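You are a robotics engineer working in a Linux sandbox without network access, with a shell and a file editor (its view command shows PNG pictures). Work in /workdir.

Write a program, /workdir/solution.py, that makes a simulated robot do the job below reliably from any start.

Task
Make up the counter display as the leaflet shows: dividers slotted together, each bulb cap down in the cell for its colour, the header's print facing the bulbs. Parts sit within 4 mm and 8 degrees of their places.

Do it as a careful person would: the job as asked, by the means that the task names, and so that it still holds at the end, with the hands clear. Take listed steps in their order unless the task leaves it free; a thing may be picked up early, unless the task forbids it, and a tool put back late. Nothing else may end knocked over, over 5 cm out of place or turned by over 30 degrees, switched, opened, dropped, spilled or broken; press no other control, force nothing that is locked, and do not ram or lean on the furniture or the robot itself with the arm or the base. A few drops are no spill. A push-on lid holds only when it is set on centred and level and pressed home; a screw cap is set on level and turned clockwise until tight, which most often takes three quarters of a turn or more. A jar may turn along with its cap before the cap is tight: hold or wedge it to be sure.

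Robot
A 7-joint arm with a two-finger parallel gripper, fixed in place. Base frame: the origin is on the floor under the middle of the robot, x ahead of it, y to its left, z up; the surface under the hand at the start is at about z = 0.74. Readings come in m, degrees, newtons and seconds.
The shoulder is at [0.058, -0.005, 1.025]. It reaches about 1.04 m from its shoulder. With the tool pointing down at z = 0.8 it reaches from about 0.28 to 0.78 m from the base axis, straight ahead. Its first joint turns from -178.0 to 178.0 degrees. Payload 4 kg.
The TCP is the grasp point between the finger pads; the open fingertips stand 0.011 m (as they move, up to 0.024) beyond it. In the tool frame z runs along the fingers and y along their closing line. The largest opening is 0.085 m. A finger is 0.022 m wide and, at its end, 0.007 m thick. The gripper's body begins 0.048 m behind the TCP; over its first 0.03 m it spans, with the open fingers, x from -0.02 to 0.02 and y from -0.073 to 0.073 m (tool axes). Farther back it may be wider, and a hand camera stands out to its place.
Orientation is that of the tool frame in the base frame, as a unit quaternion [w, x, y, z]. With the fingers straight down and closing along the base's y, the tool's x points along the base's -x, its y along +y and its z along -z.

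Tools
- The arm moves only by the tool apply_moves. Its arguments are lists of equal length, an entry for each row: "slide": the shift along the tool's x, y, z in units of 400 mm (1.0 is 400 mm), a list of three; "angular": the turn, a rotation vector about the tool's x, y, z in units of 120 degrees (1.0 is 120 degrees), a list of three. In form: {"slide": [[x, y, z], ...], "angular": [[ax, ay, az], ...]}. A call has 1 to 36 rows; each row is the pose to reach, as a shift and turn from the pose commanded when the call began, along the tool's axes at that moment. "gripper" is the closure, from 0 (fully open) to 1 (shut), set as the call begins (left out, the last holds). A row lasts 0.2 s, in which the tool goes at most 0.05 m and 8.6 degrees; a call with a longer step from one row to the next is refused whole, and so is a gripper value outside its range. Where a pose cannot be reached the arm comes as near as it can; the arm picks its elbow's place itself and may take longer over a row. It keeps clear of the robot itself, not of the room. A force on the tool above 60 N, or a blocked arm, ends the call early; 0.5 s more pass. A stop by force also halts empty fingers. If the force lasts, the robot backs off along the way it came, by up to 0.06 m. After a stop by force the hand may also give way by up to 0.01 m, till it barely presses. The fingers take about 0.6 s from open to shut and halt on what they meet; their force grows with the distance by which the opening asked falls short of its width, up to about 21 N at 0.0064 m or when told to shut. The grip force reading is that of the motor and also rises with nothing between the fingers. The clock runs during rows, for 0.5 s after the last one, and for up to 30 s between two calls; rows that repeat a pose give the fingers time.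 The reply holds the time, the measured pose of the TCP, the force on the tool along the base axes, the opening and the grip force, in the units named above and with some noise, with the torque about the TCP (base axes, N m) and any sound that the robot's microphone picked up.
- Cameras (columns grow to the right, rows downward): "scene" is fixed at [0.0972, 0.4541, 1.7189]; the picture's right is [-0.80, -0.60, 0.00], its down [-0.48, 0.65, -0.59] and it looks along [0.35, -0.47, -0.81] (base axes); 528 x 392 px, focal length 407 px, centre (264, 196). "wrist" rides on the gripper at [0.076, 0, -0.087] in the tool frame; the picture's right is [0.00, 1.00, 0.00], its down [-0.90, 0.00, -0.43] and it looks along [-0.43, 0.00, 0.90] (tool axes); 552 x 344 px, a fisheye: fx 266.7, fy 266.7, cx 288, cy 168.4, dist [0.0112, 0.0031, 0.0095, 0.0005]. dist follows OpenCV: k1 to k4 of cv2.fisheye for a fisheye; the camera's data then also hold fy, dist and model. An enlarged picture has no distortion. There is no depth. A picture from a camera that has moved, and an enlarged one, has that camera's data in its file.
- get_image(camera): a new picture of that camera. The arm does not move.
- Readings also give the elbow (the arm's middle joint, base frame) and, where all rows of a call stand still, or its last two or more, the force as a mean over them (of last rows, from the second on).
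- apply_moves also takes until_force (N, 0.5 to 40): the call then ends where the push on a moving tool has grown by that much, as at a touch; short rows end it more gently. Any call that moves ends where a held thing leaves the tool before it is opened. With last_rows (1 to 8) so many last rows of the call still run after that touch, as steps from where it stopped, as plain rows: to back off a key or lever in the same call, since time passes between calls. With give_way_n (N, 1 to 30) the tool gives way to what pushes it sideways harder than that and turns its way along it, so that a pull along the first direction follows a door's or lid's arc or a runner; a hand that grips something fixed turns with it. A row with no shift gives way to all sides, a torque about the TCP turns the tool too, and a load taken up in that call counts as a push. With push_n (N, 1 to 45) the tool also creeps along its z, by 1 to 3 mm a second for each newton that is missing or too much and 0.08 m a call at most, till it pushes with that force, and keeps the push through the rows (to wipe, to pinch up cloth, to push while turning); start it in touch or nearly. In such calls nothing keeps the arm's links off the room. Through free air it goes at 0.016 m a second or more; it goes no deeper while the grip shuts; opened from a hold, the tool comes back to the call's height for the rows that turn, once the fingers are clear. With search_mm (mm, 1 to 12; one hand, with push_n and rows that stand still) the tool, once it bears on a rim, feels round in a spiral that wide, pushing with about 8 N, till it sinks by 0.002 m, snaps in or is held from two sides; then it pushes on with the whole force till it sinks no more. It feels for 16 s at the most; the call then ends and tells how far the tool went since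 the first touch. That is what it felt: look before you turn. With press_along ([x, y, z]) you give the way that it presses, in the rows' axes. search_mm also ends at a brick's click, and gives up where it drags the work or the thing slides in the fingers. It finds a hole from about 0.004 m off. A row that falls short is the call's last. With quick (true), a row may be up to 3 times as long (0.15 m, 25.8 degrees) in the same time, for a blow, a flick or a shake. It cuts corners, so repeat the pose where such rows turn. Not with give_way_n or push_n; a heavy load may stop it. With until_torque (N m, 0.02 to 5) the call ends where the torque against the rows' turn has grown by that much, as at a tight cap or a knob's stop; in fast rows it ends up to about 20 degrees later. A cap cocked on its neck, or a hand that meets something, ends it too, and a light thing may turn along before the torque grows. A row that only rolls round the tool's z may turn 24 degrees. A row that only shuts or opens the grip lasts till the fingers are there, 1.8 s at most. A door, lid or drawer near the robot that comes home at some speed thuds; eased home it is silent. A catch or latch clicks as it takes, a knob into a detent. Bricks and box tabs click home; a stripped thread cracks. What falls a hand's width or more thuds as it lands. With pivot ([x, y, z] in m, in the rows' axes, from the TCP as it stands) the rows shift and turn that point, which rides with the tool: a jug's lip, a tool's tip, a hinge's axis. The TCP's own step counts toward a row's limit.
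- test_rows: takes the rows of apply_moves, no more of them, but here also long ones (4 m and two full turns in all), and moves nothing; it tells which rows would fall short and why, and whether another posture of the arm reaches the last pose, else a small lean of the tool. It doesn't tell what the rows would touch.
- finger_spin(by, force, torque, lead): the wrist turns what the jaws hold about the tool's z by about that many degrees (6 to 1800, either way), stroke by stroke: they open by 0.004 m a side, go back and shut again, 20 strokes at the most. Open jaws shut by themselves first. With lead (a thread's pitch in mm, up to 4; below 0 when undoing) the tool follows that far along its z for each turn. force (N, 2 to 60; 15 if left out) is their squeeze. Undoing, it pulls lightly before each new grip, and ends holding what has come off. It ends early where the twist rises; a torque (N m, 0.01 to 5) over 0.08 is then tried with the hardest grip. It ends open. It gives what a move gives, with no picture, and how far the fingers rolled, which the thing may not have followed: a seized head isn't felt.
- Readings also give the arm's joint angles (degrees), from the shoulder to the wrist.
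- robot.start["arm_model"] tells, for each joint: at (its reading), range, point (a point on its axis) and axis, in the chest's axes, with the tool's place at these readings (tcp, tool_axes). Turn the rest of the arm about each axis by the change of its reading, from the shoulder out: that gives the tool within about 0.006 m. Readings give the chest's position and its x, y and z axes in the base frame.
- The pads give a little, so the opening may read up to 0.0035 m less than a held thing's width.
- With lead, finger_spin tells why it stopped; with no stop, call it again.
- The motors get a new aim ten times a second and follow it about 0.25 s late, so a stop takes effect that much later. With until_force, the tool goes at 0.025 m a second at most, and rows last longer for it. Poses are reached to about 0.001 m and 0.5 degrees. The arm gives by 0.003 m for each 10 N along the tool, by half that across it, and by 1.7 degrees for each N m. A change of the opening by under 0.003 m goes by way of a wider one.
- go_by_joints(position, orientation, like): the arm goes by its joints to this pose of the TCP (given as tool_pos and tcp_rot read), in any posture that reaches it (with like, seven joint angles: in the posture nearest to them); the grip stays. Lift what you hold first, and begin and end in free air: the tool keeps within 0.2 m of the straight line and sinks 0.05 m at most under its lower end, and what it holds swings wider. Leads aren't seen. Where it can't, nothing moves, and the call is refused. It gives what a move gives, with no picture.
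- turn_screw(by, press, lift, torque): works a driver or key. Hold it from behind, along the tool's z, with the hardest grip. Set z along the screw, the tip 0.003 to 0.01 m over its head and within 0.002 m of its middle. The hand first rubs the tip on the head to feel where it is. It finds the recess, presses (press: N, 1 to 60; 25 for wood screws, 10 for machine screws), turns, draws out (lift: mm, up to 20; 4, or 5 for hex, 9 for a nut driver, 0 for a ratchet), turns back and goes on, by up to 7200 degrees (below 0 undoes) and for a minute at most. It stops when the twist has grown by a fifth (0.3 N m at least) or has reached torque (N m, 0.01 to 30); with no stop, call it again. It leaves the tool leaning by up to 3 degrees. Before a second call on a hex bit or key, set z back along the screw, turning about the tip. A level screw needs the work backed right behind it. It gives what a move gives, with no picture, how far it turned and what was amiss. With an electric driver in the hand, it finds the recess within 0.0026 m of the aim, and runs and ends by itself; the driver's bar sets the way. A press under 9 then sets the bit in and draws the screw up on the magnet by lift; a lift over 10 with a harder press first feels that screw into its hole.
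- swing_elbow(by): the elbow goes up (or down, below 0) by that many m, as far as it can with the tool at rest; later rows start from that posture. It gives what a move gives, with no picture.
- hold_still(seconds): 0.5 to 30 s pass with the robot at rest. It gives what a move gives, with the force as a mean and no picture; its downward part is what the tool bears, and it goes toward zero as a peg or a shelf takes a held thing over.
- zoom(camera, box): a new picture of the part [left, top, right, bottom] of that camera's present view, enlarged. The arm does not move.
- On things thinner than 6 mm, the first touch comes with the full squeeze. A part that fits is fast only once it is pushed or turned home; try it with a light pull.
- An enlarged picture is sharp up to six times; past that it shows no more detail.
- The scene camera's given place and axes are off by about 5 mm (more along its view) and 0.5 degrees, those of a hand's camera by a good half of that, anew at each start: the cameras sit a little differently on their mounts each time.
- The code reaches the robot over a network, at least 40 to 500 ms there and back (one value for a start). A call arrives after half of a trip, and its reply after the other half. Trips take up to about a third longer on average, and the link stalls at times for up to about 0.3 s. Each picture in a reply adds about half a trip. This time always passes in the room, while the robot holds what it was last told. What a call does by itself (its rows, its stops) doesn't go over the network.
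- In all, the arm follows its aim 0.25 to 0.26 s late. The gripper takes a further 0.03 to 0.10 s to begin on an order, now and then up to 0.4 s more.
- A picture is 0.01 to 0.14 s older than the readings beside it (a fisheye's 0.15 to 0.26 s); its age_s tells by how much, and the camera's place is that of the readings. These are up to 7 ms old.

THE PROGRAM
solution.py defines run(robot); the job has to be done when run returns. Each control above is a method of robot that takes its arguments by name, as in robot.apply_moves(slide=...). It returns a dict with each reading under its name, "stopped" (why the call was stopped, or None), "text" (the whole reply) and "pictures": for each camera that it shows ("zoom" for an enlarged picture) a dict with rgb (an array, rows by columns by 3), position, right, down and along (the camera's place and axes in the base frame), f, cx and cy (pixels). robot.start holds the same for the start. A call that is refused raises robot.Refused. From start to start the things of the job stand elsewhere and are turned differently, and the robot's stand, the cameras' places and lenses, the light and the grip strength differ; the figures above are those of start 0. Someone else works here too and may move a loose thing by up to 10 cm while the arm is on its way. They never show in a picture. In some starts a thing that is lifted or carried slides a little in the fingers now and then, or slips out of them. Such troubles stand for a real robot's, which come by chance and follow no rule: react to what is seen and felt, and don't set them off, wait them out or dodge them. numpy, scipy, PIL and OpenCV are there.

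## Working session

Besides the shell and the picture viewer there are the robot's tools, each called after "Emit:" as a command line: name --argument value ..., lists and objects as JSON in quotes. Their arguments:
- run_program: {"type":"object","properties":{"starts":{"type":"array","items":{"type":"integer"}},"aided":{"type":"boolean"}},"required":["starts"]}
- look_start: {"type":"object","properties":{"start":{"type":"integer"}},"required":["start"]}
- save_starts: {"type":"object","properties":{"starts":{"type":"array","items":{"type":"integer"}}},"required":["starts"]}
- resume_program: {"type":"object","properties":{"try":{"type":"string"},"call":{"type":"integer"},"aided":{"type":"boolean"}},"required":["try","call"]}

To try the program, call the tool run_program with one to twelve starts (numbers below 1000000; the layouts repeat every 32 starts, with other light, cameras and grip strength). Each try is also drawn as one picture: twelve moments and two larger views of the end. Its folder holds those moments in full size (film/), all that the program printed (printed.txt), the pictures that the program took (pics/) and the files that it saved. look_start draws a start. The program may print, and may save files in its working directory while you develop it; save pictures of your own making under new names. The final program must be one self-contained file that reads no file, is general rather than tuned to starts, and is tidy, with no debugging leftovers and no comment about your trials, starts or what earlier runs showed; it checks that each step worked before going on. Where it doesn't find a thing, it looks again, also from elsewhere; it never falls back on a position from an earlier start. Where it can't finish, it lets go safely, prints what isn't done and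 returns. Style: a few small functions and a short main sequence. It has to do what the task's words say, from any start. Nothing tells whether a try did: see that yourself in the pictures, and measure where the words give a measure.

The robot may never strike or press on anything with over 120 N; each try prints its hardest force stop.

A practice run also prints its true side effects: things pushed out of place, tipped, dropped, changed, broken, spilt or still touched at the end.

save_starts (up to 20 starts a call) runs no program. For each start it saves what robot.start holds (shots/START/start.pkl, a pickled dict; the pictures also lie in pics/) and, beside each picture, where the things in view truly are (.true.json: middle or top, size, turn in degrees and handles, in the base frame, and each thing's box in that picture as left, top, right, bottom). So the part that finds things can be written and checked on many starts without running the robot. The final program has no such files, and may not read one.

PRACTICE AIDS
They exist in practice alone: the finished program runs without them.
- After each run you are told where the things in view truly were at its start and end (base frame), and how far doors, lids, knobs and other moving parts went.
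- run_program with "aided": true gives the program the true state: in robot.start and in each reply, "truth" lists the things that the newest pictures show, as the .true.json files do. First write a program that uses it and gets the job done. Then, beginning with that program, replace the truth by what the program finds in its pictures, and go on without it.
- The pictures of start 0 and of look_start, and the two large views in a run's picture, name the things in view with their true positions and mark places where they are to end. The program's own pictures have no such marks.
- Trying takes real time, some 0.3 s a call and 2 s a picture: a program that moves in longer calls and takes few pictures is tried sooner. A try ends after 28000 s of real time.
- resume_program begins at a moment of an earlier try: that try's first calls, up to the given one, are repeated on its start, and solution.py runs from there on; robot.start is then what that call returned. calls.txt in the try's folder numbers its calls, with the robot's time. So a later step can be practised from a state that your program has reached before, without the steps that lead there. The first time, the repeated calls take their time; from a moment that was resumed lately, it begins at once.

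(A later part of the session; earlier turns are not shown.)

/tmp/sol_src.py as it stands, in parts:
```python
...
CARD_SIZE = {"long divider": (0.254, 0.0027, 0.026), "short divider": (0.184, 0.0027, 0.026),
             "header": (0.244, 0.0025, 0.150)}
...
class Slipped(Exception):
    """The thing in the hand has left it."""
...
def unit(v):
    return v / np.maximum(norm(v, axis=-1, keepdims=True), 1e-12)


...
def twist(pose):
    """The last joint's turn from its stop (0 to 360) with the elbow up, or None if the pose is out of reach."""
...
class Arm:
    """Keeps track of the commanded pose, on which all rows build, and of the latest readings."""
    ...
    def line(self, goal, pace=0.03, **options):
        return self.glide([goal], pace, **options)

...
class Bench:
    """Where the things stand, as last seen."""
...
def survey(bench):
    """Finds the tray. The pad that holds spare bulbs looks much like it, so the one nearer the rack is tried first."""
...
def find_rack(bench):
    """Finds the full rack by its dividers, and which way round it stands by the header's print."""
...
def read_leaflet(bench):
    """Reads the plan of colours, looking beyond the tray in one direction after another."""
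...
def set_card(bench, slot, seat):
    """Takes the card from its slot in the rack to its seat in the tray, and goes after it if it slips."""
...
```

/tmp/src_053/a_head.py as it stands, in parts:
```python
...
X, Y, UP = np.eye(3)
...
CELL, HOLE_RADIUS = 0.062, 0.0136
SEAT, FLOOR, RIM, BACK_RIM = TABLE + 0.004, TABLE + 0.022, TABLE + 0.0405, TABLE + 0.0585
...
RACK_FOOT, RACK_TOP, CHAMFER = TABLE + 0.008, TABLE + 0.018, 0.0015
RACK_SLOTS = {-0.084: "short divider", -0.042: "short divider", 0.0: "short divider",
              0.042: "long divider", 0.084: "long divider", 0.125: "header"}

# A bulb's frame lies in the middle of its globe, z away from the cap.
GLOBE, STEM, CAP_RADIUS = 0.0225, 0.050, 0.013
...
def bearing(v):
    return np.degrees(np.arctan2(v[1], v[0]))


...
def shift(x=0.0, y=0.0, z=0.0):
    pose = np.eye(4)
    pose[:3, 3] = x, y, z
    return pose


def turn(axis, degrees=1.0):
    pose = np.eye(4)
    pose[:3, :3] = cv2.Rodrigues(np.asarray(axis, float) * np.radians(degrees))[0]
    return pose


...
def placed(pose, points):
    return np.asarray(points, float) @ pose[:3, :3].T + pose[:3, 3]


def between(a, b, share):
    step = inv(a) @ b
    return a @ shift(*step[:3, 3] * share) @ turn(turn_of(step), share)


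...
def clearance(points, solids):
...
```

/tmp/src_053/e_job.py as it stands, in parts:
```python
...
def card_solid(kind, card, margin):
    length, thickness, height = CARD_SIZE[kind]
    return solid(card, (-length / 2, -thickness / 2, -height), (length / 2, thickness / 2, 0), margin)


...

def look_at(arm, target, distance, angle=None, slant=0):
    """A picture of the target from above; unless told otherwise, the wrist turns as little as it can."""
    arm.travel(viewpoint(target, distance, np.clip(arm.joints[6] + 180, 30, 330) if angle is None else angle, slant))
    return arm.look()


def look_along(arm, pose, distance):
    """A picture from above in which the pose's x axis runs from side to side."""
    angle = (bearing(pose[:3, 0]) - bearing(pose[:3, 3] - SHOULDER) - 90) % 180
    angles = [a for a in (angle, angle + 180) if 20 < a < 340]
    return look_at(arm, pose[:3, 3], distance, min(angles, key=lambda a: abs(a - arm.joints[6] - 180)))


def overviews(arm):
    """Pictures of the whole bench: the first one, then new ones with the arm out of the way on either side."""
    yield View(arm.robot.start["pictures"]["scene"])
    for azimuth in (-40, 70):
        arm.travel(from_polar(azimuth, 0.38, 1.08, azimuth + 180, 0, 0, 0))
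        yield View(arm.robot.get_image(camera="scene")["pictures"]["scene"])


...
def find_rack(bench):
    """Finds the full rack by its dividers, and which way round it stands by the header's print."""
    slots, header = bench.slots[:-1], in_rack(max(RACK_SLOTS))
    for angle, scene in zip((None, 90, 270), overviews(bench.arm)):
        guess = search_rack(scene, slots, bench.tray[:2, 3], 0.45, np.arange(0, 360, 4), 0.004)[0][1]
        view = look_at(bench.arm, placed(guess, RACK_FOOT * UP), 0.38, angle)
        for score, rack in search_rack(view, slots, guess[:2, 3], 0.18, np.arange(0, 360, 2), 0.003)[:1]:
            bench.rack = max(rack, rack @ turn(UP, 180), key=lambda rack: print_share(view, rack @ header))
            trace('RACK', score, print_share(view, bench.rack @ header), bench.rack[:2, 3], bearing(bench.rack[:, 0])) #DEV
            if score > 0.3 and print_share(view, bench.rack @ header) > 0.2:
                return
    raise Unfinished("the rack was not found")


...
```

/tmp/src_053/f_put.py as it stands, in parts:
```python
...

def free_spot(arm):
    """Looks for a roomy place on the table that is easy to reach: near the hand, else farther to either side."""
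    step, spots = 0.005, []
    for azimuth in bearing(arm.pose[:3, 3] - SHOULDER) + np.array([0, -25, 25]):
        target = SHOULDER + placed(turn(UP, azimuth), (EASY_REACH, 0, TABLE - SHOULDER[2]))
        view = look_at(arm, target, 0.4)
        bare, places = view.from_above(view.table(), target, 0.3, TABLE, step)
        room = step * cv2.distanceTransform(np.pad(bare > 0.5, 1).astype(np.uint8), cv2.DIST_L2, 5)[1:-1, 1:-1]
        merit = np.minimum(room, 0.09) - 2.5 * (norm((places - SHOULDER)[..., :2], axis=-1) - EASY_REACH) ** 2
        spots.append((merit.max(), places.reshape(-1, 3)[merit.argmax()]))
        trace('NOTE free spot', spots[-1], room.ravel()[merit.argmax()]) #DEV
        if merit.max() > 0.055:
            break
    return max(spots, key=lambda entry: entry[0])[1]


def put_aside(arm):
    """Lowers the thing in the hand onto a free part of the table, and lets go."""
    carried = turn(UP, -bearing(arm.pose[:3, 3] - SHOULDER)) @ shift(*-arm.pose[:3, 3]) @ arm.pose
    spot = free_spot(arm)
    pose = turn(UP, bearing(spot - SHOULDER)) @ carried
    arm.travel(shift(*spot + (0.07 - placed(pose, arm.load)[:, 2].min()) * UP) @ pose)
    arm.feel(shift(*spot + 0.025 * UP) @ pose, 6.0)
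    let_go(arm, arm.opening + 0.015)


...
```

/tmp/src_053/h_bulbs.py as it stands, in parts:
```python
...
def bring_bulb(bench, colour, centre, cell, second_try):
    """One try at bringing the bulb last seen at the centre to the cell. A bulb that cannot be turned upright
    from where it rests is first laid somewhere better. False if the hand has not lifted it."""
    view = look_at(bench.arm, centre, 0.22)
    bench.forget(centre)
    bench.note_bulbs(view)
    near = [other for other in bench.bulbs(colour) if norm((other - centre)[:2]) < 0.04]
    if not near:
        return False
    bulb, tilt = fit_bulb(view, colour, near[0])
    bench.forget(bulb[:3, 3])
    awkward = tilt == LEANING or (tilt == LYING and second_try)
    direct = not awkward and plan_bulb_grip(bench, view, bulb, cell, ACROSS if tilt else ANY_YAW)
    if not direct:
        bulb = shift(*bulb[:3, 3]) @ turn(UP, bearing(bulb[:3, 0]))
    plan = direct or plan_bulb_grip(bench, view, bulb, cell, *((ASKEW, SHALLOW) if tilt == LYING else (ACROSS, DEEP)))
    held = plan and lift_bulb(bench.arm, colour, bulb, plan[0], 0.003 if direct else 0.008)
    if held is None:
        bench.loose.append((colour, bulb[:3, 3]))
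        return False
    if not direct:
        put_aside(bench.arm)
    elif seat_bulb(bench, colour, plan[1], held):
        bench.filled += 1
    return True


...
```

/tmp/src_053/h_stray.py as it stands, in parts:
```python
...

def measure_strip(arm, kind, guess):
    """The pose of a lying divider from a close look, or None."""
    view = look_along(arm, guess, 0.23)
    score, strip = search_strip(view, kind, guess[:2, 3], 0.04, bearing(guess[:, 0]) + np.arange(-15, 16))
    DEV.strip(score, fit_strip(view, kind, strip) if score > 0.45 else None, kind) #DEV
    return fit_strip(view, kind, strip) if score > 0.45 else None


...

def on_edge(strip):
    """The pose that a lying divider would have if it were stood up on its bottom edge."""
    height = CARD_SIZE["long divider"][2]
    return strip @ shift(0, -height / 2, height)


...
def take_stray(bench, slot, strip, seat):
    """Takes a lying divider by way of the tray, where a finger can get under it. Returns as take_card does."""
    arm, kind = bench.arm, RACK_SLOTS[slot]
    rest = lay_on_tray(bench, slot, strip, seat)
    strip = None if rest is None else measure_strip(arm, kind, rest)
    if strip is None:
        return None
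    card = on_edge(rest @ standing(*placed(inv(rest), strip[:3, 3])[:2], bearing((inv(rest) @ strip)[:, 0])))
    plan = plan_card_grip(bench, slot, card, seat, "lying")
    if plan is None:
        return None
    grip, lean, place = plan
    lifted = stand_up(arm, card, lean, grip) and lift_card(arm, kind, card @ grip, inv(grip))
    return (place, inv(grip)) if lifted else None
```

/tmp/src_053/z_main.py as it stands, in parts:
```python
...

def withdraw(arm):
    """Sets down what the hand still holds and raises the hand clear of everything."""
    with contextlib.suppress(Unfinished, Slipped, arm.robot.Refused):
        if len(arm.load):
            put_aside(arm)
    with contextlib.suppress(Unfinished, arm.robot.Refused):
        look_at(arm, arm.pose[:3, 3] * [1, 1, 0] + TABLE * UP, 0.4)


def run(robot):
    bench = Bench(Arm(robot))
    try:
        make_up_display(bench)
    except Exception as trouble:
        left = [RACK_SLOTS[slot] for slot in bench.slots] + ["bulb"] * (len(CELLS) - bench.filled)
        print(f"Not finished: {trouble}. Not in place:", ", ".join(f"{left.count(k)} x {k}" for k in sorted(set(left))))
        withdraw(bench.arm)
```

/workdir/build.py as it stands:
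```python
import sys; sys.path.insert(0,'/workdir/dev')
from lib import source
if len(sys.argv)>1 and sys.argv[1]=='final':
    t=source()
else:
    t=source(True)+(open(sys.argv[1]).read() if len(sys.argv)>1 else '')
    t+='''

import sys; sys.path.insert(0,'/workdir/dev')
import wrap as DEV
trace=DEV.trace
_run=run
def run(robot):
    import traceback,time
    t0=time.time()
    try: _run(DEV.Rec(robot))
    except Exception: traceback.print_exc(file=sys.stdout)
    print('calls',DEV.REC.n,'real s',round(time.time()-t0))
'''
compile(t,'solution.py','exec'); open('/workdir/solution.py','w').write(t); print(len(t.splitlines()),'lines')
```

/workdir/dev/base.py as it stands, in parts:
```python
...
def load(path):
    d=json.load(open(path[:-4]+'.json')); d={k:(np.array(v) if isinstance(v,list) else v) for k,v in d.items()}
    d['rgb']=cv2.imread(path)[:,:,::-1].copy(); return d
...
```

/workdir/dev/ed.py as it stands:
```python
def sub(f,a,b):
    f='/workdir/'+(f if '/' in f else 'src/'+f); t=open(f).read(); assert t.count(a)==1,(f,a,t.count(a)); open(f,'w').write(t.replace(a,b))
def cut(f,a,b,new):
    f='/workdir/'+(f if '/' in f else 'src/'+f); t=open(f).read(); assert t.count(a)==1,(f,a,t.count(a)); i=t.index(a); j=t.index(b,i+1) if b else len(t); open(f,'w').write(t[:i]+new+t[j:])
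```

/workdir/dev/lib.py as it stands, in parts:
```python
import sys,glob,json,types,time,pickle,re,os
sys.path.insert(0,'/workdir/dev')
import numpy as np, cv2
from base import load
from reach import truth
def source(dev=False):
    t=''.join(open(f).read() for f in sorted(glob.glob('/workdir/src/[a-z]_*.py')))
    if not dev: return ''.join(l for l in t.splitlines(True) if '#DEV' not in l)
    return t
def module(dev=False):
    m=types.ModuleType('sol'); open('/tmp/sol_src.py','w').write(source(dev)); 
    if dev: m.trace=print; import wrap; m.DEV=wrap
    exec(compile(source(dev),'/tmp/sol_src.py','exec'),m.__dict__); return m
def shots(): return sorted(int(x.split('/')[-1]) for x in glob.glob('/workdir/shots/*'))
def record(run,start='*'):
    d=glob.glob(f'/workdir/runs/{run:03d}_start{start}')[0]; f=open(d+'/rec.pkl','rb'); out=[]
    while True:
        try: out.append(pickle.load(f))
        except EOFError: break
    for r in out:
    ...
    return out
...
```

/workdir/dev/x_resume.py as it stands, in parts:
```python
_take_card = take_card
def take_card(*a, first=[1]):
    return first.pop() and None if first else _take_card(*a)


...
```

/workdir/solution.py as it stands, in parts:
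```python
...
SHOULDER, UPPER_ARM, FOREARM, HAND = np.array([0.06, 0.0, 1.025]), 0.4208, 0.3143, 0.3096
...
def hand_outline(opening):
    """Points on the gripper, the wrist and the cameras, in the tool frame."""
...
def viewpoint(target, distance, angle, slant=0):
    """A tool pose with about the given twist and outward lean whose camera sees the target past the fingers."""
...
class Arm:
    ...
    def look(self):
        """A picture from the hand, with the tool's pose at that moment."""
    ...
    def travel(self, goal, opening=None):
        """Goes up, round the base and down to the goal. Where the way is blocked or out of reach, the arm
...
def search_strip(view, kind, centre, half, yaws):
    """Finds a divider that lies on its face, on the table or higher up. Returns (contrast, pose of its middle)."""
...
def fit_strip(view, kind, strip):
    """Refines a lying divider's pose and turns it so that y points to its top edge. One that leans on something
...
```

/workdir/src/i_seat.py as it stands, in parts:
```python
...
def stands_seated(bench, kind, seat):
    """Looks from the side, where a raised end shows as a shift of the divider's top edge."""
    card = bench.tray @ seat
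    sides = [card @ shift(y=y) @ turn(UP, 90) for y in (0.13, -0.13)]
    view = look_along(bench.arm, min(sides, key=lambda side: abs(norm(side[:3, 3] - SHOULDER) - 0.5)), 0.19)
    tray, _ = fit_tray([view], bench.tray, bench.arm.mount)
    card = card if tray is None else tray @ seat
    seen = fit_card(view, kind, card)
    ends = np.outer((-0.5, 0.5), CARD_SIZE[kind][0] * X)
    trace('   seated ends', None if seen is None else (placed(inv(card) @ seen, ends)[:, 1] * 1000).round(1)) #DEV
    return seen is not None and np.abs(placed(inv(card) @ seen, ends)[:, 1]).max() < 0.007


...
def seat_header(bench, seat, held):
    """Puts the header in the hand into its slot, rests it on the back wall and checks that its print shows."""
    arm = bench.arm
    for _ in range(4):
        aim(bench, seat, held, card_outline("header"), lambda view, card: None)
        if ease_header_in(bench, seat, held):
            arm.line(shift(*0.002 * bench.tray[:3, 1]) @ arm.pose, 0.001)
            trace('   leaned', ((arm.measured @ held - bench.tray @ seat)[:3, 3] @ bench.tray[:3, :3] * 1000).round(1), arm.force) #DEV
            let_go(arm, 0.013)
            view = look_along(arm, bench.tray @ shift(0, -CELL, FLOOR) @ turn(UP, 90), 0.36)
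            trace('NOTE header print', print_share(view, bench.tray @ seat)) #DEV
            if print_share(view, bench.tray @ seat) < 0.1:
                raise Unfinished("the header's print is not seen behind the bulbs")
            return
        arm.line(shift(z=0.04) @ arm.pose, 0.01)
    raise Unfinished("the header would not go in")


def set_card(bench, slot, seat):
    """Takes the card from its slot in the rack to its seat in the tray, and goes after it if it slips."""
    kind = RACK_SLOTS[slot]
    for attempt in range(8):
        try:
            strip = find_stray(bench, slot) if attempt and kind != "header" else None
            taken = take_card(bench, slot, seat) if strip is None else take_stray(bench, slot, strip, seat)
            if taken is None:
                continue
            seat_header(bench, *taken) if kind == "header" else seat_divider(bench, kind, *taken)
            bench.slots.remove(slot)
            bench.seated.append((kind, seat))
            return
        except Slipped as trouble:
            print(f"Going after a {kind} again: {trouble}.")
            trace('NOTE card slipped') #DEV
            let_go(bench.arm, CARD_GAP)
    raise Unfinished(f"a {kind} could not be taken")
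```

```bash
cd /workdir && python - <<'E'
import sys,re,glob; sys.path.insert(0,'dev')
from ed import sub,cut
cut('e_job.py','def look_at(arm','def overviews','''def look_at(bench, target, distance, angle=None, slant=0):
    """A picture of the target from above, from farther off if the hand would meet the header in the rack.
    Unless told otherwise, the wrist turns as little as it can."""
    arm, hand = bench.arm, hand_outline(bench.arm.opening)
    header = [] if bench.rack is None else [card_solid("header", bench.card(LAST_SLOT), 0.015)]
    angle = np.clip(arm.joints[6] + 180, 30, 330) if angle is None else angle
    while clearance(placed(viewpoint(target, distance, angle, slant), hand), header) < 0:
        distance += 0.01
        trace('NOTE higher look', distance) #DEV
    arm.travel(viewpoint(target, distance, angle, slant))
    return arm.look()


def looks_along(bench, pose, distance):
    """Pictures from above in which the pose's x axis runs from side to side: the handier way round, then the other."""
    first, now = (bearing(pose[:3, 0]) - bearing(pose[:3, 3] - SHOULDER) - 90) % 180, bench.arm.joints[6] + 180
    for angle in sorted((first, first + 180), key=lambda angle: (not 20 < angle < 340, abs(angle - now))):
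        yield look_at(bench, pose[:3, 3], distance, np.clip(angle, 20, 340))


''')
for f in glob.glob('src/*.py')+['dev/x_cards.py','dev/x_drop.py']:
    t=open(f).read(); u=re.sub(r'look_at\((bench\.arm|arm),','look_at(bench,',t).replace('max(RACK_SLOTS)','LAST_SLOT')
    if u!=t: open(f,'w').write(u)
sub('a_head.py','''RACK_SLOTS = {-0.084: "short divider", -0.042: "short divider", 0.0: "short divider",
              0.042: "long divider", 0.084: "long divider", 0.125: "header"}
''','''RACK_SLOTS = {-0.084: "short divider", -0.042: "short divider", 0.0: "short divider",
              0.042: "long divider", 0.084: "long divider", 0.125: "header"}
LAST_SLOT = max(RACK_SLOTS)
''')
sub('f_put.py','def free_spot(arm):','def free_spot(bench):')
sub('f_put.py','in bearing(arm.pose[:3, 3] - SHOULDER) + np.array','in bearing(bench.arm.pose[:3, 3] - SHOULDER) + np.array')
sub('f_put.py','''def put_aside(arm):
    """Lowers the thing in the hand onto a free part of the table, and lets go."""
''','''def put_aside(bench):
    """Lowers the thing in the hand onto a free part of the table, and lets go."""
    arm = bench.arm
''')
sub('f_put.py','free_spot(arm)\n','free_spot(bench)\n')
sub('h_bulbs.py','put_aside(arm)','put_aside(bench)'); sub('h_bulbs.py','put_aside(bench.arm)','put_aside(bench)')
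sub('z_main.py','''def withdraw(arm):
    """Sets down what the hand still holds and raises the hand clear of everything."""
''','''def withdraw(bench):
    """Sets down what the hand still holds and raises the hand clear of everything."""
    arm = bench.arm
''')
sub('z_main.py','put_aside(arm)','put_aside(bench)'); sub('z_main.py','withdraw(bench.arm)','withdraw(bench)')
cut('h_stray.py','def measure_strip','def on_edge','''def measure_strip(bench, kind, guess):
    """The pose of a lying divider from a close look, or None."""
    for view in looks_along(bench, guess, 0.23):
        score, strip = search_strip(view, kind, guess[:2, 3], 0.04, bearing(guess[:, 0]) + np.arange(-15, 16))
        strip = fit_strip(view, kind, strip) if score > 0.45 else None
        DEV.strip(score, strip, kind) #DEV
        if strip is not None:
            return strip
    return None


def find_stray(bench, slot, sides):
    """Looks under the hand, at the rack and at the tray, from one side or both, for a divider that lies on its face."""
    kind, card, looked = RACK_SLOTS[slot], bench.card(slot), []
    below = shift(*(bench.arm.pose - card)[:2, 3]) @ card
    for place in (below, card, between(card, bench.tray @ shift(z=RIM), 0.5), bench.tray @ shift(z=RIM)):
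        if any(norm((place - other)[:2, 3]) < 0.1 for other in looked):
            continue
        looked.append(place)
        for view in itertools.islice(looks_along(bench, place, 0.34), sides):
            score, guess = search_strip(view, kind, place[:2, 3], 0.14, np.arange(0, 180, 2))
            trace('   stray', score, guess[:3, 3] if score else '') #DEV
            strip = measure_strip(bench, kind, guess) if score > 0.42 else None
            if strip is not None:
                return strip
    return None


''')
sub('h_stray.py','measure_strip(arm, kind, rest)','measure_strip(bench, kind, rest)')
sub('i_seat.py','''    view = look_along(bench.arm, min(sides, key=lambda side: abs(norm(side[:3, 3] - SHOULDER) - 0.5)), 0.19)
''','''    view = next(looks_along(bench, min(sides, key=lambda side: abs(norm(side[:3, 3] - SHOULDER) - 0.5)), 0.19))
''')
sub('i_seat.py','view = look_along(arm, bench.tray @ shift(0, -CELL, FLOOR) @ turn(UP, 90), 0.36)','view = next(looks_along(bench, bench.tray @ shift(0, -CELL, FLOOR) @ turn(UP, 90), 0.36))')
sub('i_seat.py','find_stray(bench, slot) if','find_stray(bench, slot, sides=attempt) if')
E
sed -i 's/find_stray(bench, slot, sides=attempt)/find_stray(bench, slot, min(attempt, 2))/' src/i_seat.py
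grep -n "LAST_SLOT" src/*.py | cut -c1-150; python build.py final; python -m pyflakes solution.py; awk 'length>120' solution.py; grep -n "get_image\|rows" runs/053_start1030/calls.txt | sed -n 36,75p | cut -c1-150
```

```text
src/a_head.py:32:LAST_SLOT = max(RACK_SLOTS)
src/d_find.py:43:    y = LAST_SLOT
src/e_job.py:83:    header = [] if bench.rack is None else [card_solid("header", bench.card(LAST_SLOT), 0.015)]
src/e_job.py:125:    slots, header = bench.slots[:-1], in_rack(LAST_SLOT)
src/z_main.py:18:    set_card(bench, LAST_SLOT, shift(0, HEADER_SLOT, SEAT + CARD_SIZE["header"][2]))
1532 lines
91:91 189.9 s get_image
93:93 194.6 s get_image
95:95 198.6 s get_image
97:97 201.6 s get_image
99:99 205.6 s get_image
101:101 210.3 s get_image
103:103 215.2 s get_image
105:105 219.9 s get_image
107:107 223.9 s get_image
109:109 226.9 s get_image
111:111 230.9 s get_image
113:113 235.6 s get_image
115:115 240.5 s get_image
117:117 245.2 s get_image
119:119 249.2 s get_image
121:121 252.2 s get_image
123:123 256.3 s get_image
125:125 260.9 s get_image
127:127 266.0 s get_image
129:129 268.9 s get_image
python3.13: No module named pyflakes
```

```bash
cd /workdir && sed -n 38,75p runs/053_start1030/calls.txt | cut -c1-110; sed -i 's/^def take_card(\*a, first=\[1\]):/def take_card(*a, first=[1]):/' dev/resume2.py; python build.py dev/x_resume.py
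```

```text
38 76.9 s apply_moves
39 77.9 s apply_moves
40 79.5 s apply_moves
41 83.2 s apply_moves
42 83.3 s get_image
43 87.5 s apply_moves
44 87.6 s get_image
45 95.0 s apply_moves
46 98.7 s apply_moves
47 99.9 s apply_moves
48 101.2 s apply_moves
49 102.8 s apply_moves
50 107.5 s apply_moves
51 107.5 s get_image
52 111.7 s apply_moves
53 111.8 s get_image
54 114.4 s apply_moves
55 114.5 s get_image
56 118.4 s apply_moves
57 118.5 s get_image
58 121.4 s apply_moves
59 121.6 s get_image
60 125.8 s apply_moves
61 126.0 s get_image
62 129.5 s apply_moves
63 129.6 s get_image
64 134.1 s apply_moves
65 134.3 s get_image
66 139.1 s apply_moves
67 139.2 s get_image
68 143.7 s apply_moves
69 143.8 s get_image
70 147.8 s apply_moves
71 147.9 s get_image
72 150.8 s apply_moves
73 150.9 s get_image
74 154.8 s apply_moves
75 155.0 s get_image
1606 lines
```

Emit:
resume_program --try "053_start1030" --call 40 --aided true

```text
start 1030: the program ran to its end; ended at 162 s after 42 calls; force stops 0; side effects: none; picture: runs/055_start1030/film.png
truly, at the start (base frame, m): display tray middle [0.271, 0.482, 0.769], turned -47.0 degrees; long divider middle [0.081, 0.699, 0.761], turned -54.0 degrees; long divider middle [0.115, 0.724, 0.761], turned -54.0 degrees; short divider middle [-0.021, 0.625, 0.761], turned -54.0 degrees; short divider middle [0.013, 0.65, 0.761], turned -54.0 degrees; short divider middle [0.047, 0.674, 0.761], turned -54.0 degrees; header card middle [0.147, 0.747, 0.823], turned -54.0 degrees; yellow party bulb middle [0.226, 0.271, 0.776], turned -68.0 degrees; blue party bulb middle [0.466, 0.124, 0.776], turned 138.0 degrees; green party bulb middle [0.527, 0.05, 0.776], turned -175.0 degrees; red party bulb middle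 [0.546, 0.282, 0.78], turned 177.0 degrees; blue party bulb middle [0.481, 0.54, 0.776], turned -33.0 degrees; green party bulb middle [0.553, 0.46, 0.776], turned -106.0 degrees; red party bulb middle [0.415, 0.328, 0.78], turned -45.0 degrees; yellow party bulb middle [0.711, 0.39, 0.776], turned -151.0 degrees; green party bulb middle [0.359, 0.176, 0.776], turned -90.0 degrees
truly, at the end (base frame, m): display tray middle [0.271, 0.483, 0.769], turned -47.0 degrees; long divider middle [0.291, 0.502, 0.775], turned -47.0 degrees; long divider middle [0.247, 0.459, 0.775], turned -47.0 degrees; short divider middle [-0.02, 0.626, 0.761], turned -54.0 degrees; short divider middle [0.014, 0.651, 0.761], turned -54.0 degrees; short divider middle [0.048, 0.675, 0.761], turned -54.0 degrees; header card middle [0.147, 0.747, 0.823], turned -54.0 degrees; yellow party bulb middle [0.226, 0.271, 0.776], turned -68.0 degrees; blue party bulb middle [0.466, 0.124, 0.776], turned 138.0 degrees; green party bulb middle [0.527, 0.05, 0.776], turned -175.0 degrees; red party bulb middle [0.546, 0.282, 0.78], turned 177.0 degrees; blue party bulb middle [0.481, 0.54, 0.776], turned -33.0 degrees; green party bulb middle [0.553, 0.46, 0.776], turned -106.0 degrees; red party bulb middle [0.415, 0.328, 0.78], turned -45.0 degrees; yellow party bulb middle [0.711, 0.39, 0.776], turned -151.0 degrees; green party bulb middle [0.359, 0.176, 0.776], turned -90.0 degrees
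calls 42 real s 58
```

```bash
cd /workdir && grep -v "^  #\|GRIP" runs/055_start1030/log.txt | cut -c1-200
```

```text
   stray 0.78862697 [0.0925 0.7223 0.742 ]
   strip fit [-0.001  -0.0028  0.0149  1.9355  1.2805 -0.1033] [0.9167 0.5833 1.     0.5417] [np.float32(0.028805315), np.float32(0.757905)]
NOTE strip 0.78 [0.093 0.725 0.757] top toward 35 slope 1.9
   TRUE strip err mm [ 2.7 -1.2 -3. ] {'name': 'long divider', 'centre': [0.094, 0.722, 0.754], 'size': [0.254, 0.003, 0.026], 'yaw': -55.0, 'tilt': 69, 'foot_top_z': [0.748, 0.76]}
   places 4
NOTE edge plan (np.float64(0.124), 0, 12, 0, 1) [12.4, 0.0, 0.0, 0.0, 0.0]
NOTE edge grip off [ 0.0006 -0.0006 -0.0012]
   tray fit [-0.     -0.0004 -0.0345] [21. 11.  0. 14. 56.] [21. 11.  0. 14. 60.]
   held None tray [-0.     -0.0004]
   TRUE held divider moved in hand mm (tool axes) [ -2.8  -1.2 -10.2] left after look None tilt 81
   strip fit [ 0.0042 -0.0003  0.0015  3.0581 -1.0008  0.0603] [0.8333 0.9583 0.8333 0.9167] [np.float32(0.28204578), np.float32(0.03382577)]
NOTE strip 0.78 [0.299 0.455 0.791] top toward -46 slope -3.1
   TRUE strip err mm [ 3.3 -0.  -1.3] {'name': 'long divider', 'centre': [0.297, 0.453, 0.79], 'size': [0.254, 0.003, 0.026], 'yaw': -136.0, 'tilt': 90, 'foot_top_z': [0.778, 0.803]}
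   tray fit [ 0.0001  0.0003 -0.0044] [15.  2. 18. 24. 94.] [16.  2. 18. 24. 94.]
   end -1 False -3.0 0.2879669 0.02285864576697369
   held [0.002 0.    0.   ] tray [0.0001 0.0003]
   TRUE held divider moved in hand mm (tool axes) [-3.5 -1.  -0. ] left after look [-1.5 -1.  -0. ] tilt 0
   short of seat 0.0001020041864984167
   tray fit [ 0.0004  0.0007 -0.208 ] [18. 23. 10.  0. 99.] [ 18.  23.  10.   0. 100.]
   card fit [-0.0005 -0.9583] 25 28
   seated ends [ 1.6 -2.6]
```

Emit:
resume_program --try "053_start1030" --call 49 --aided true

```text
start 1030: the program ran to its end; ended at 188 s after 42 calls; force stops 0; side effects: none; picture: runs/056_start1030/film.png
truly, at the start (base frame, m): display tray middle [0.271, 0.482, 0.769], turned -47.0 degrees; long divider middle [0.081, 0.699, 0.761], turned -54.0 degrees; long divider middle [0.115, 0.724, 0.761], turned -54.0 degrees; short divider middle [-0.021, 0.625, 0.761], turned -54.0 degrees; short divider middle [0.013, 0.65, 0.761], turned -54.0 degrees; short divider middle [0.047, 0.674, 0.761], turned -54.0 degrees; header card middle [0.147, 0.747, 0.823], turned -54.0 degrees; yellow party bulb middle [0.226, 0.271, 0.776], turned -68.0 degrees; blue party bulb middle [0.466, 0.124, 0.776], turned 138.0 degrees; green party bulb middle [0.527, 0.05, 0.776], turned -175.0 degrees; red party bulb middle [0.546, 0.282, 0.78], turned 177.0 degrees; blue party bulb middle [0.481, 0.54, 0.776], turned -33.0 degrees; green party bulb middle [0.553, 0.46, 0.776], turned -106.0 degrees; red party bulb middle [0.415, 0.328, 0.78], turned -45.0 degrees; yellow party bulb middle [0.711, 0.39, 0.776], turned -151.0 degrees; green party bulb middle [0.359, 0.176, 0.776], turned -90.0 degrees
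truly, at the end (base frame, m): display tray middle [0.271, 0.482, 0.769], turned -47.0 degrees; long divider middle [0.29, 0.502, 0.775], turned -47.0 degrees; long divider middle [0.246, 0.459, 0.775], turned -47.0 degrees; short divider middle [-0.02, 0.626, 0.761], turned -54.0 degrees; short divider middle [0.014, 0.651, 0.761], turned -54.0 degrees; short divider middle [0.048, 0.675, 0.761], turned -54.0 degrees; header card middle [0.147, 0.747, 0.823], turned -54.0 degrees; yellow party bulb middle [0.226, 0.271, 0.776], turned -68.0 degrees; blue party bulb middle [0.466, 0.124, 0.776], turned 138.0 degrees; green party bulb middle [0.527, 0.05, 0.776], turned -175.0 degrees; red party bulb middle [0.546, 0.282, 0.78], turned 177.0 degrees; blue party bulb middle [0.481, 0.54, 0.776], turned -33.0 degrees; green party bulb middle [0.553, 0.46, 0.776], turned -106.0 degrees; red party bulb middle [0.415, 0.328, 0.78], turned -45.0 degrees; yellow party bulb middle [0.711, 0.39, 0.776], turned -151.0 degrees; green party bulb middle [0.359, 0.176, 0.776], turned -90.0 degrees
calls 42 real s 56
```

```bash
cd /workdir && cat > dev/x_drop2.py <<'E'


_lift_card = lift_card
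PENDING = []
def lift_card(arm, kind, pose, held):
    ok = _lift_card(arm, kind, pose, held)
    if ok and PENDING:
        dist = PENDING.pop()
        way = unit((BENCH.tray - arm.pose)[:3, 3] * [1, 1, 0])
        up = shift(z=0.968 - arm.pose[2, 3]) @ arm.pose
        if twist(up) is None:
            up = shift(*unit((SHOULDER - up[:3, 3]) * [1, 1, 0]) * 0.02) @ up
        arm.line(shift(*dist * way) @ up, 0.04)
        trace('NOTE test drop', kind, round(dist, 3))
        arm.load = arm.load[:0]
        arm.line(shift(*0.03 * way) @ arm.pose @ turn(UP, RNG.uniform(-8, 8)), 0.03, gripper=0.8)
        arm.robot.hold_still(seconds=1.0)
        raise Slipped("staged")
    return ok


def run(robot):
    global BENCH, RNG
    BENCH = bench = Bench(Arm(robot))
    survey(bench); read_leaflet(bench); find_rack(bench)
    RNG = np.random.default_rng(int(abs(bench.tray[0, 3]) * 1e3) // 3 + SEED)
    top = FLOOR + CARD_SIZE["long divider"][2]
    jobs = [(slot, shift(0, y, top)) for slot, y in ((0.042, CELL / 2), (0.084, -CELL / 2))]
    jobs += [(slot, shift(x, 0, top) @ turn(UP, 90)) for slot, x in ((0.0, -CELL), (-0.042, 0), (-0.084, CELL))]
    done = 0
    try:
        for slot, seat in jobs:
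            PENDING[:] = [float(RNG.uniform(0, 0.04))]
            set_card(bench, slot, seat); done += 1
    except Unfinished as e:
        print('UNFINISHED', e)
    print('DONE', done)
    look_at(bench, placed(bench.card(jobs[min(done, 4)][0]), np.zeros(3)), 0.36)
SEED = 0
E
python build.py dev/x_drop2.py
```

```text
1624 lines
```

Emit:
run_program --starts '[1024,1025,1026,1027,1028,1030]' --aided true

```text
start 1024: the program ran to its end; ended at 418 s after 219 calls; force stops 0; side effects: none; picture: runs/057_start1024/film.png
truly, at the start (base frame, m): display tray middle [0.551, -0.004, 0.769], turned -90.0 degrees; long divider middle [0.588, 0.308, 0.761], turned -91.0 degrees; long divider middle [0.63, 0.307, 0.761], turned -91.0 degrees; short divider middle [0.462, 0.311, 0.761], turned -91.0 degrees; short divider middle [0.504, 0.31, 0.761], turned -91.0 degrees; short divider middle [0.546, 0.309, 0.761], turned -91.0 degrees; header card middle [0.669, 0.306, 0.823], turned -91.0 degrees; yellow party bulb middle [0.586, -0.468, 0.776], turned -158.0 degrees; blue party bulb middle [0.653, -0.403, 0.776], turned -90.0 degrees; green party bulb middle [0.306, -0.331, 0.776], turned -177.0 degrees; red party bulb middle [0.327, -0.252, 0.776], turned -65.0 degrees; blue party bulb middle [0.475, -0.336, 0.78], turned -90.0 degrees; green party bulb middle [0.369, -0.408, 0.776], turned 4.0 degrees; red party bulb middle [0.475, -0.212, 0.78], turned -90.0 degrees; yellow party bulb middle [0.351, -0.102, 0.776], turned 152.0 degrees; green party bulb middle [0.639, -0.277, 0.776], turned 79.0 degrees
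truly, at the end (base frame, m): display tray middle [0.55, -0.004, 0.769], turned -90.0 degrees; long divider middle [0.577, -0.004, 0.775], turned -90.0 degrees; long divider middle [0.515, -0.004, 0.775], turned 90.0 degrees; short divider middle [0.546, -0.066, 0.775], turned -180.0 degrees; short divider middle [0.546, -0.004, 0.775], turned 180.0 degrees; short divider middle [0.546, 0.058, 0.775], turned 180.0 degrees; header card middle [0.668, 0.304, 0.823], turned -92.0 degrees; yellow party bulb middle [0.586, -0.468, 0.776], turned -158.0 degrees; blue party bulb middle [0.653, -0.403, 0.776], turned -90.0 degrees; green party bulb middle [0.306, -0.331, 0.776], turned -177.0 degrees; red party bulb middle [0.327, -0.252, 0.776], turned -65.0 degrees; blue party bulb middle [0.475, -0.336, 0.78], turned -90.0 degrees; green party bulb middle [0.369, -0.408, 0.776], turned 4.0 degrees; red party bulb middle [0.475, -0.212, 0.78], turned -90.0 degrees; yellow party bulb middle [0.351, -0.102, 0.776], turned 152.0 degrees; green party bulb middle [0.639, -0.277, 0.776], turned 79.0 degrees
Going after a long divider again: staged.
Going after a long divider again: staged.
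Going after a short divider again: staged.
Going after a short divider again: staged.
Going after a short divider again: staged.
DONE 5
calls 219 real s 303

start 1025: the program ran to its end; ended at 319 s after 123 calls; force stops 0; side effects: none; picture: runs/057_start1025/film.png
truly, at the start (base frame, m): display tray middle [0.584, -0.193, 0.769], turned -137.0 degrees; long divider middle [0.819, -0.028, 0.761], turned -126.0 degrees; long divider middle [0.853, -0.052, 0.761], turned -126.0 degrees; short divider middle [0.716, 0.045, 0.761], turned -126.0 degrees; short divider middle [0.75, 0.021, 0.761], turned -126.0 degrees; short divider middle [0.784, -0.004, 0.761], turned -126.0 degrees; header card middle [0.885, -0.075, 0.823], turned -126.0 degrees; yellow party bulb middle [0.357, -0.594, 0.759], turned -121.0 degrees; blue party bulb middle [0.586, -0.585, 0.776], turned 75.0 degrees; green party bulb middle [0.228, -0.3, 0.776], turned 5.0 degrees; red party bulb middle [0.442, -0.388, 0.78], turned -135.0 degrees; blue party bulb middle [0.538, -0.439, 0.776], turned -121.0 degrees; green party bulb middle [0.126, -0.406, 0.776], turned -52.0 degrees; red party bulb middle [0.406, -0.487, 0.776], turned -164.0 degrees; yellow party bulb middle [0.359, -0.16, 0.776], turned -160.0 degrees; green party bulb middle [0.158, -0.504, 0.776], turned 48.0 degrees
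truly, at the end (base frame, m): display tray middle [0.584, -0.193, 0.769], turned -137.0 degrees; long divider middle [0.783, -0.037, 0.776], turned -126.0 degrees; long divider middle [0.853, -0.052, 0.761], turned -126.0 degrees; short divider middle [0.716, 0.045, 0.761], turned -126.0 degrees; short divider middle [0.75, 0.021, 0.761], turned -126.0 degrees; short divider middle [0.784, -0.004, 0.761], turned -126.0 degrees; header card middle [0.885, -0.075, 0.823], turned -126.0 degrees; blue party bulb middle [0.586, -0.585, 0.776], turned 75.0 degrees; green party bulb middle [0.228, -0.3, 0.776], turned 5.0 degrees; red party bulb middle [0.442, -0.388, 0.78], turned -135.0 degrees; blue party bulb middle [0.538, -0.439, 0.776], turned -121.0 degrees; green party bulb middle [0.126, -0.406, 0.776], turned -52.0 degrees; red party bulb middle [0.406, -0.487, 0.776], turned -164.0 degrees; yellow party bulb middle [0.359, -0.16, 0.776], turned -160.0 degrees; green party bulb middle [0.158, -0.504, 0.776], turned 48.0 degrees; red party bulb middle [0.47, -0.025, 0.776], turned -115.0 degrees
Going after a long divider again: staged.
UNFINISHED a long divider could not be taken
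DONE 0
calls 123 real s 244

start 1026: the program ran to its end; ended at 539 s after 241 calls; force stops 0; side effects: none; picture: runs/057_start1026/film.png
truly, at the start (base frame, m): display tray middle [0.367, 0.421, 0.769], turned -56.0 degrees; long divider middle [0.22, 0.688, 0.761], turned -36.0 degrees; long divider middle [0.244, 0.722, 0.761], turned -36.0 degrees; short divider middle [0.146, 0.586, 0.761], turned -36.0 degrees; short divider middle [0.17, 0.62, 0.761], turned -36.0 degrees; short divider middle [0.195, 0.654, 0.761], turned -36.0 degrees; header card middle [0.268, 0.754, 0.823], turned -36.0 degrees; yellow party bulb middle [0.59, 0.233, 0.78], turned -46.0 degrees; blue party bulb middle [0.459, 0.057, 0.776], turned 156.0 degrees; green party bulb middle [0.731, 0.051, 0.776], turned 134.0 degrees; red party bulb middle [0.529, 0.01, 0.776], turned -145.0 degrees; blue party bulb middle [0.615, 0.414, 0.776], turned 146.0 degrees; green party bulb middle [0.718, 0.257, 0.776], turned -157.0 degrees; red party bulb middle [0.267, 0.159, 0.776], turned -3.0 degrees; yellow party bulb middle [0.685, -0.016, 0.776], turned -31.0 degrees; green party bulb middle [0.376, 0.114, 0.776], turned -157.0 degrees
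truly, at the end (base frame, m): display tray middle [0.366, 0.421, 0.769], turned -56.0 degrees; long divider middle [0.39, 0.436, 0.775], turned 124.0 degrees; long divider middle [0.339, 0.401, 0.775], turned -56.0 degrees; short divider middle [0.399, 0.367, 0.775], turned -146.0 degrees; short divider middle [0.364, 0.418, 0.775], turned -146.0 degrees; short divider middle [0.329, 0.47, 0.775], turned 34.0 degrees; header card middle [0.269, 0.753, 0.823], turned -36.0 degrees; yellow party bulb middle [0.59, 0.233, 0.78], turned -46.0 degrees; blue party bulb middle [0.459, 0.057, 0.776], turned 156.0 degrees; green party bulb middle [0.731, 0.051, 0.776], turned 134.0 degrees; red party bulb middle [0.529, 0.01, 0.776], turned -145.0 degrees; blue party bulb middle [0.615, 0.414, 0.776], turned 146.0 degrees; green party bulb middle [0.718, 0.257, 0.776], turned -157.0 degrees; red party bulb middle [0.267, 0.159, 0.776], turned -3.0 degrees; yellow party bulb middle [0.685, -0.016, 0.776], turned -31.0 degrees; green party bulb middle [0.376, 0.114, 0.776], turned -157.0 degrees
Going after a long divider again: staged.
Going after a long divider again: staged.
Going after a short divider again: staged.
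Going after a short divider again: staged.
Going after a short divider again: staged.
DONE 5
calls 241 real s 350

start 1027: the program ran to its end; ended at 565 s after 266 calls; force stops 0; side effects: none; picture: runs/057_start1027/film.png
truly, at the start (base frame, m): display tray middle [0.447, 0.044, 0.769], turned -7.0 degrees; long divider middle [0.508, 0.342, 0.761], turned -105.0 degrees; long divider middle [0.549, 0.331, 0.761], turned -105.0 degrees; short divider middle [0.386, 0.375, 0.761], turned -105.0 degrees; short divider middle [0.427, 0.364, 0.761], turned -105.0 degrees; short divider middle [0.468, 0.353, 0.761], turned -105.0 degrees; header card middle [0.587, 0.321, 0.823], turned -105.0 degrees; yellow party bulb middle [0.674, -0.347, 0.776], turned -21.0 degrees; blue party bulb middle [0.31, -0.255, 0.776], turned 46.0 degrees; green party bulb middle [0.523, -0.504, 0.776], turned -83.0 degrees; red party bulb middle [0.545, -0.168, 0.776], turned 2.0 degrees; blue party bulb middle [0.632, -0.195, 0.776], turned 166.0 degrees; green party bulb middle [0.42, -0.517, 0.776], turned -169.0 degrees; red party bulb middle [0.657, -0.443, 0.776], turned 70.0 degrees; yellow party bulb middle [0.354, -0.123, 0.776], turned 92.0 degrees; green party bulb middle [0.32, -0.35, 0.776], turned -72.0 degrees
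truly, at the end (base frame, m): display tray middle [0.447, 0.042, 0.769], turned -7.0 degrees; long divider middle [0.451, 0.069, 0.775], turned -7.0 degrees; long divider middle [0.443, 0.008, 0.775], turned 173.0 degrees; short divider middle [0.509, 0.031, 0.775], turned -97.0 degrees; short divider middle [0.447, 0.039, 0.775], turned -97.0 degrees; short divider middle [0.386, 0.046, 0.775], turned -97.0 degrees; header card middle [0.587, 0.32, 0.823], turned -105.0 degrees; yellow party bulb middle [0.674, -0.347, 0.776], turned -21.0 degrees; blue party bulb middle [0.31, -0.255, 0.776], turned 46.0 degrees; green party bulb middle [0.523, -0.504, 0.776], turned -83.0 degrees; red party bulb middle [0.545, -0.168, 0.776], turned 2.0 degrees; blue party bulb middle [0.632, -0.195, 0.776], turned 166.0 degrees; green party bulb middle [0.42, -0.517, 0.776], turned -169.0 degrees; red party bulb middle [0.657, -0.443, 0.776], turned 70.0 degrees; yellow party bulb middle [0.354, -0.123, 0.776], turned 92.0 degrees; green party bulb middle [0.32, -0.35, 0.776], turned -72.0 degrees
Going after a long divider again: a thing slipped out of the fingers.
Going after a long divider again: staged.
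Going after a short divider again: staged.
Going after a short divider again: staged.
Going after a short divider again: staged.
DONE 5
calls 266 real s 393

start 1028: the program ran to its end; ended at 535 s after 264 calls; force stops 0; side effects: none; picture: runs/057_start1028/film.png
truly, at the start (base frame, m): display tray middle [0.335, 0.365, 0.769], turned -37.0 degrees; long divider middle [0.136, 0.588, 0.761], turned -58.0 degrees; long divider middle [0.171, 0.61, 0.761], turned -58.0 degrees; short divider middle [0.03, 0.52, 0.761], turned -58.0 degrees; short divider middle [0.065, 0.543, 0.761], turned -58.0 degrees; short divider middle [0.101, 0.565, 0.761], turned -58.0 degrees; header card middle [0.205, 0.632, 0.823], turned -58.0 degrees; yellow party bulb middle [0.443, 0.494, 0.776], turned 157.0 degrees; blue party bulb middle [0.352, 0.114, 0.776], turned -96.0 degrees; green party bulb middle [0.83, 0.253, 0.776], turned 73.0 degrees; red party bulb middle [0.677, 0.363, 0.776], turned -154.0 degrees; blue party bulb middle [0.573, 0.457, 0.776], turned 129.0 degrees; green party bulb middle [0.455, 0.081, 0.776], turned -55.0 degrees; red party bulb middle [0.662, -0.069, 0.776], turned -72.0 degrees; yellow party bulb middle [0.549, 0.197, 0.78], turned -46.0 degrees; green party bulb middle [0.551, -0.049, 0.776], turned -47.0 degrees
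truly, at the end (base frame, m): display tray middle [0.336, 0.365, 0.769], turned -37.0 degrees; long divider middle [0.352, 0.387, 0.775], turned 143.0 degrees; long divider middle [0.315, 0.337, 0.775], turned -37.0 degrees; short divider middle [0.384, 0.325, 0.775], turned -127.0 degrees; short divider middle [0.333, 0.362, 0.775], turned -127.0 degrees; short divider middle [0.284, 0.399, 0.775], turned -127.0 degrees; header card middle [0.21, 0.634, 0.823], turned -58.0 degrees; yellow party bulb middle [0.443, 0.494, 0.776], turned 157.0 degrees; blue party bulb middle [0.352, 0.114, 0.776], turned -96.0 degrees; green party bulb middle [0.83, 0.253, 0.776], turned 73.0 degrees; red party bulb middle [0.677, 0.363, 0.776], turned -154.0 degrees; blue party bulb middle [0.573, 0.457, 0.776], turned 129.0 degrees; green party bulb middle [0.455, 0.081, 0.776], turned -55.0 degrees; red party bulb middle [0.662, -0.069, 0.776], turned -72.0 degrees; yellow party bulb middle [0.549, 0.197, 0.78], turned -46.0 degrees; green party bulb middle [0.551, -0.049, 0.776], turned -47.0 degrees
Going after a long divider again: staged.
Going after a long divider again: staged.
Going after a short divider again: staged.
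Going after a short divider again: staged.
Going after a short divider again: staged.
DONE 5
calls 264 real s 372

start 1030: the program ran to its end; ended at 384 s after 176 calls; force stops 0; side effects: cd long1 is still touched; picture: runs/057_start1030/film.png
truly, at the start (base frame, m): display tray middle [0.271, 0.482, 0.769], turned -47.0 degrees; long divider middle [0.081, 0.699, 0.761], turned -54.0 degrees; long divider middle [0.115, 0.724, 0.761], turned -54.0 degrees; short divider middle [-0.021, 0.625, 0.761], turned -54.0 degrees; short divider middle [0.013, 0.65, 0.761], turned -54.0 degrees; short divider middle [0.047, 0.674, 0.761], turned -54.0 degrees; header card middle [0.147, 0.747, 0.823], turned -54.0 degrees; yellow party bulb middle [0.226, 0.271, 0.776], turned -68.0 degrees; blue party bulb middle [0.466, 0.124, 0.776], turned 138.0 degrees; green party bulb middle [0.527, 0.05, 0.776], turned -175.0 degrees; red party bulb middle [0.546, 0.282, 0.78], turned 177.0 degrees; blue party bulb middle [0.481, 0.54, 0.776], turned -33.0 degrees; green party bulb middle [0.553, 0.46, 0.776], turned -106.0 degrees; red party bulb middle [0.415, 0.328, 0.78], turned -45.0 degrees; yellow party bulb middle [0.711, 0.39, 0.776], turned -151.0 degrees; green party bulb middle [0.359, 0.176, 0.776], turned -90.0 degrees
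truly, at the end (base frame, m): display tray middle [0.271, 0.483, 0.769], turned -47.0 degrees; long divider middle [0.29, 0.502, 0.775], turned 133.0 degrees; long divider middle [0.16, 0.593, 1.002], turned -61.0 degrees; short divider middle [-0.021, 0.627, 0.761], turned -54.0 degrees; short divider middle [0.014, 0.651, 0.761], turned -54.0 degrees; short divider middle [0.048, 0.676, 0.761], turned -54.0 degrees; header card middle [0.147, 0.747, 0.823], turned -54.0 degrees; yellow party bulb middle [0.226, 0.271, 0.776], turned -68.0 degrees; blue party bulb middle [0.466, 0.124, 0.776], turned 138.0 degrees; green party bulb middle [0.527, 0.05, 0.776], turned -175.0 degrees; red party bulb middle [0.546, 0.282, 0.78], turned 177.0 degrees; blue party bulb middle [0.481, 0.54, 0.776], turned -33.0 degrees; green party bulb middle [0.553, 0.46, 0.776], turned -106.0 degrees; red party bulb middle [0.415, 0.328, 0.78], turned -45.0 degrees; yellow party bulb middle [0.711, 0.39, 0.776], turned -151.0 degrees; green party bulb middle [0.359, 0.176, 0.776], turned -90.0 degrees
Going after a long divider again: staged.
Going after a long divider again: staged.
UNFINISHED a long divider would not go in
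DONE 1
calls 176 real s 283
```

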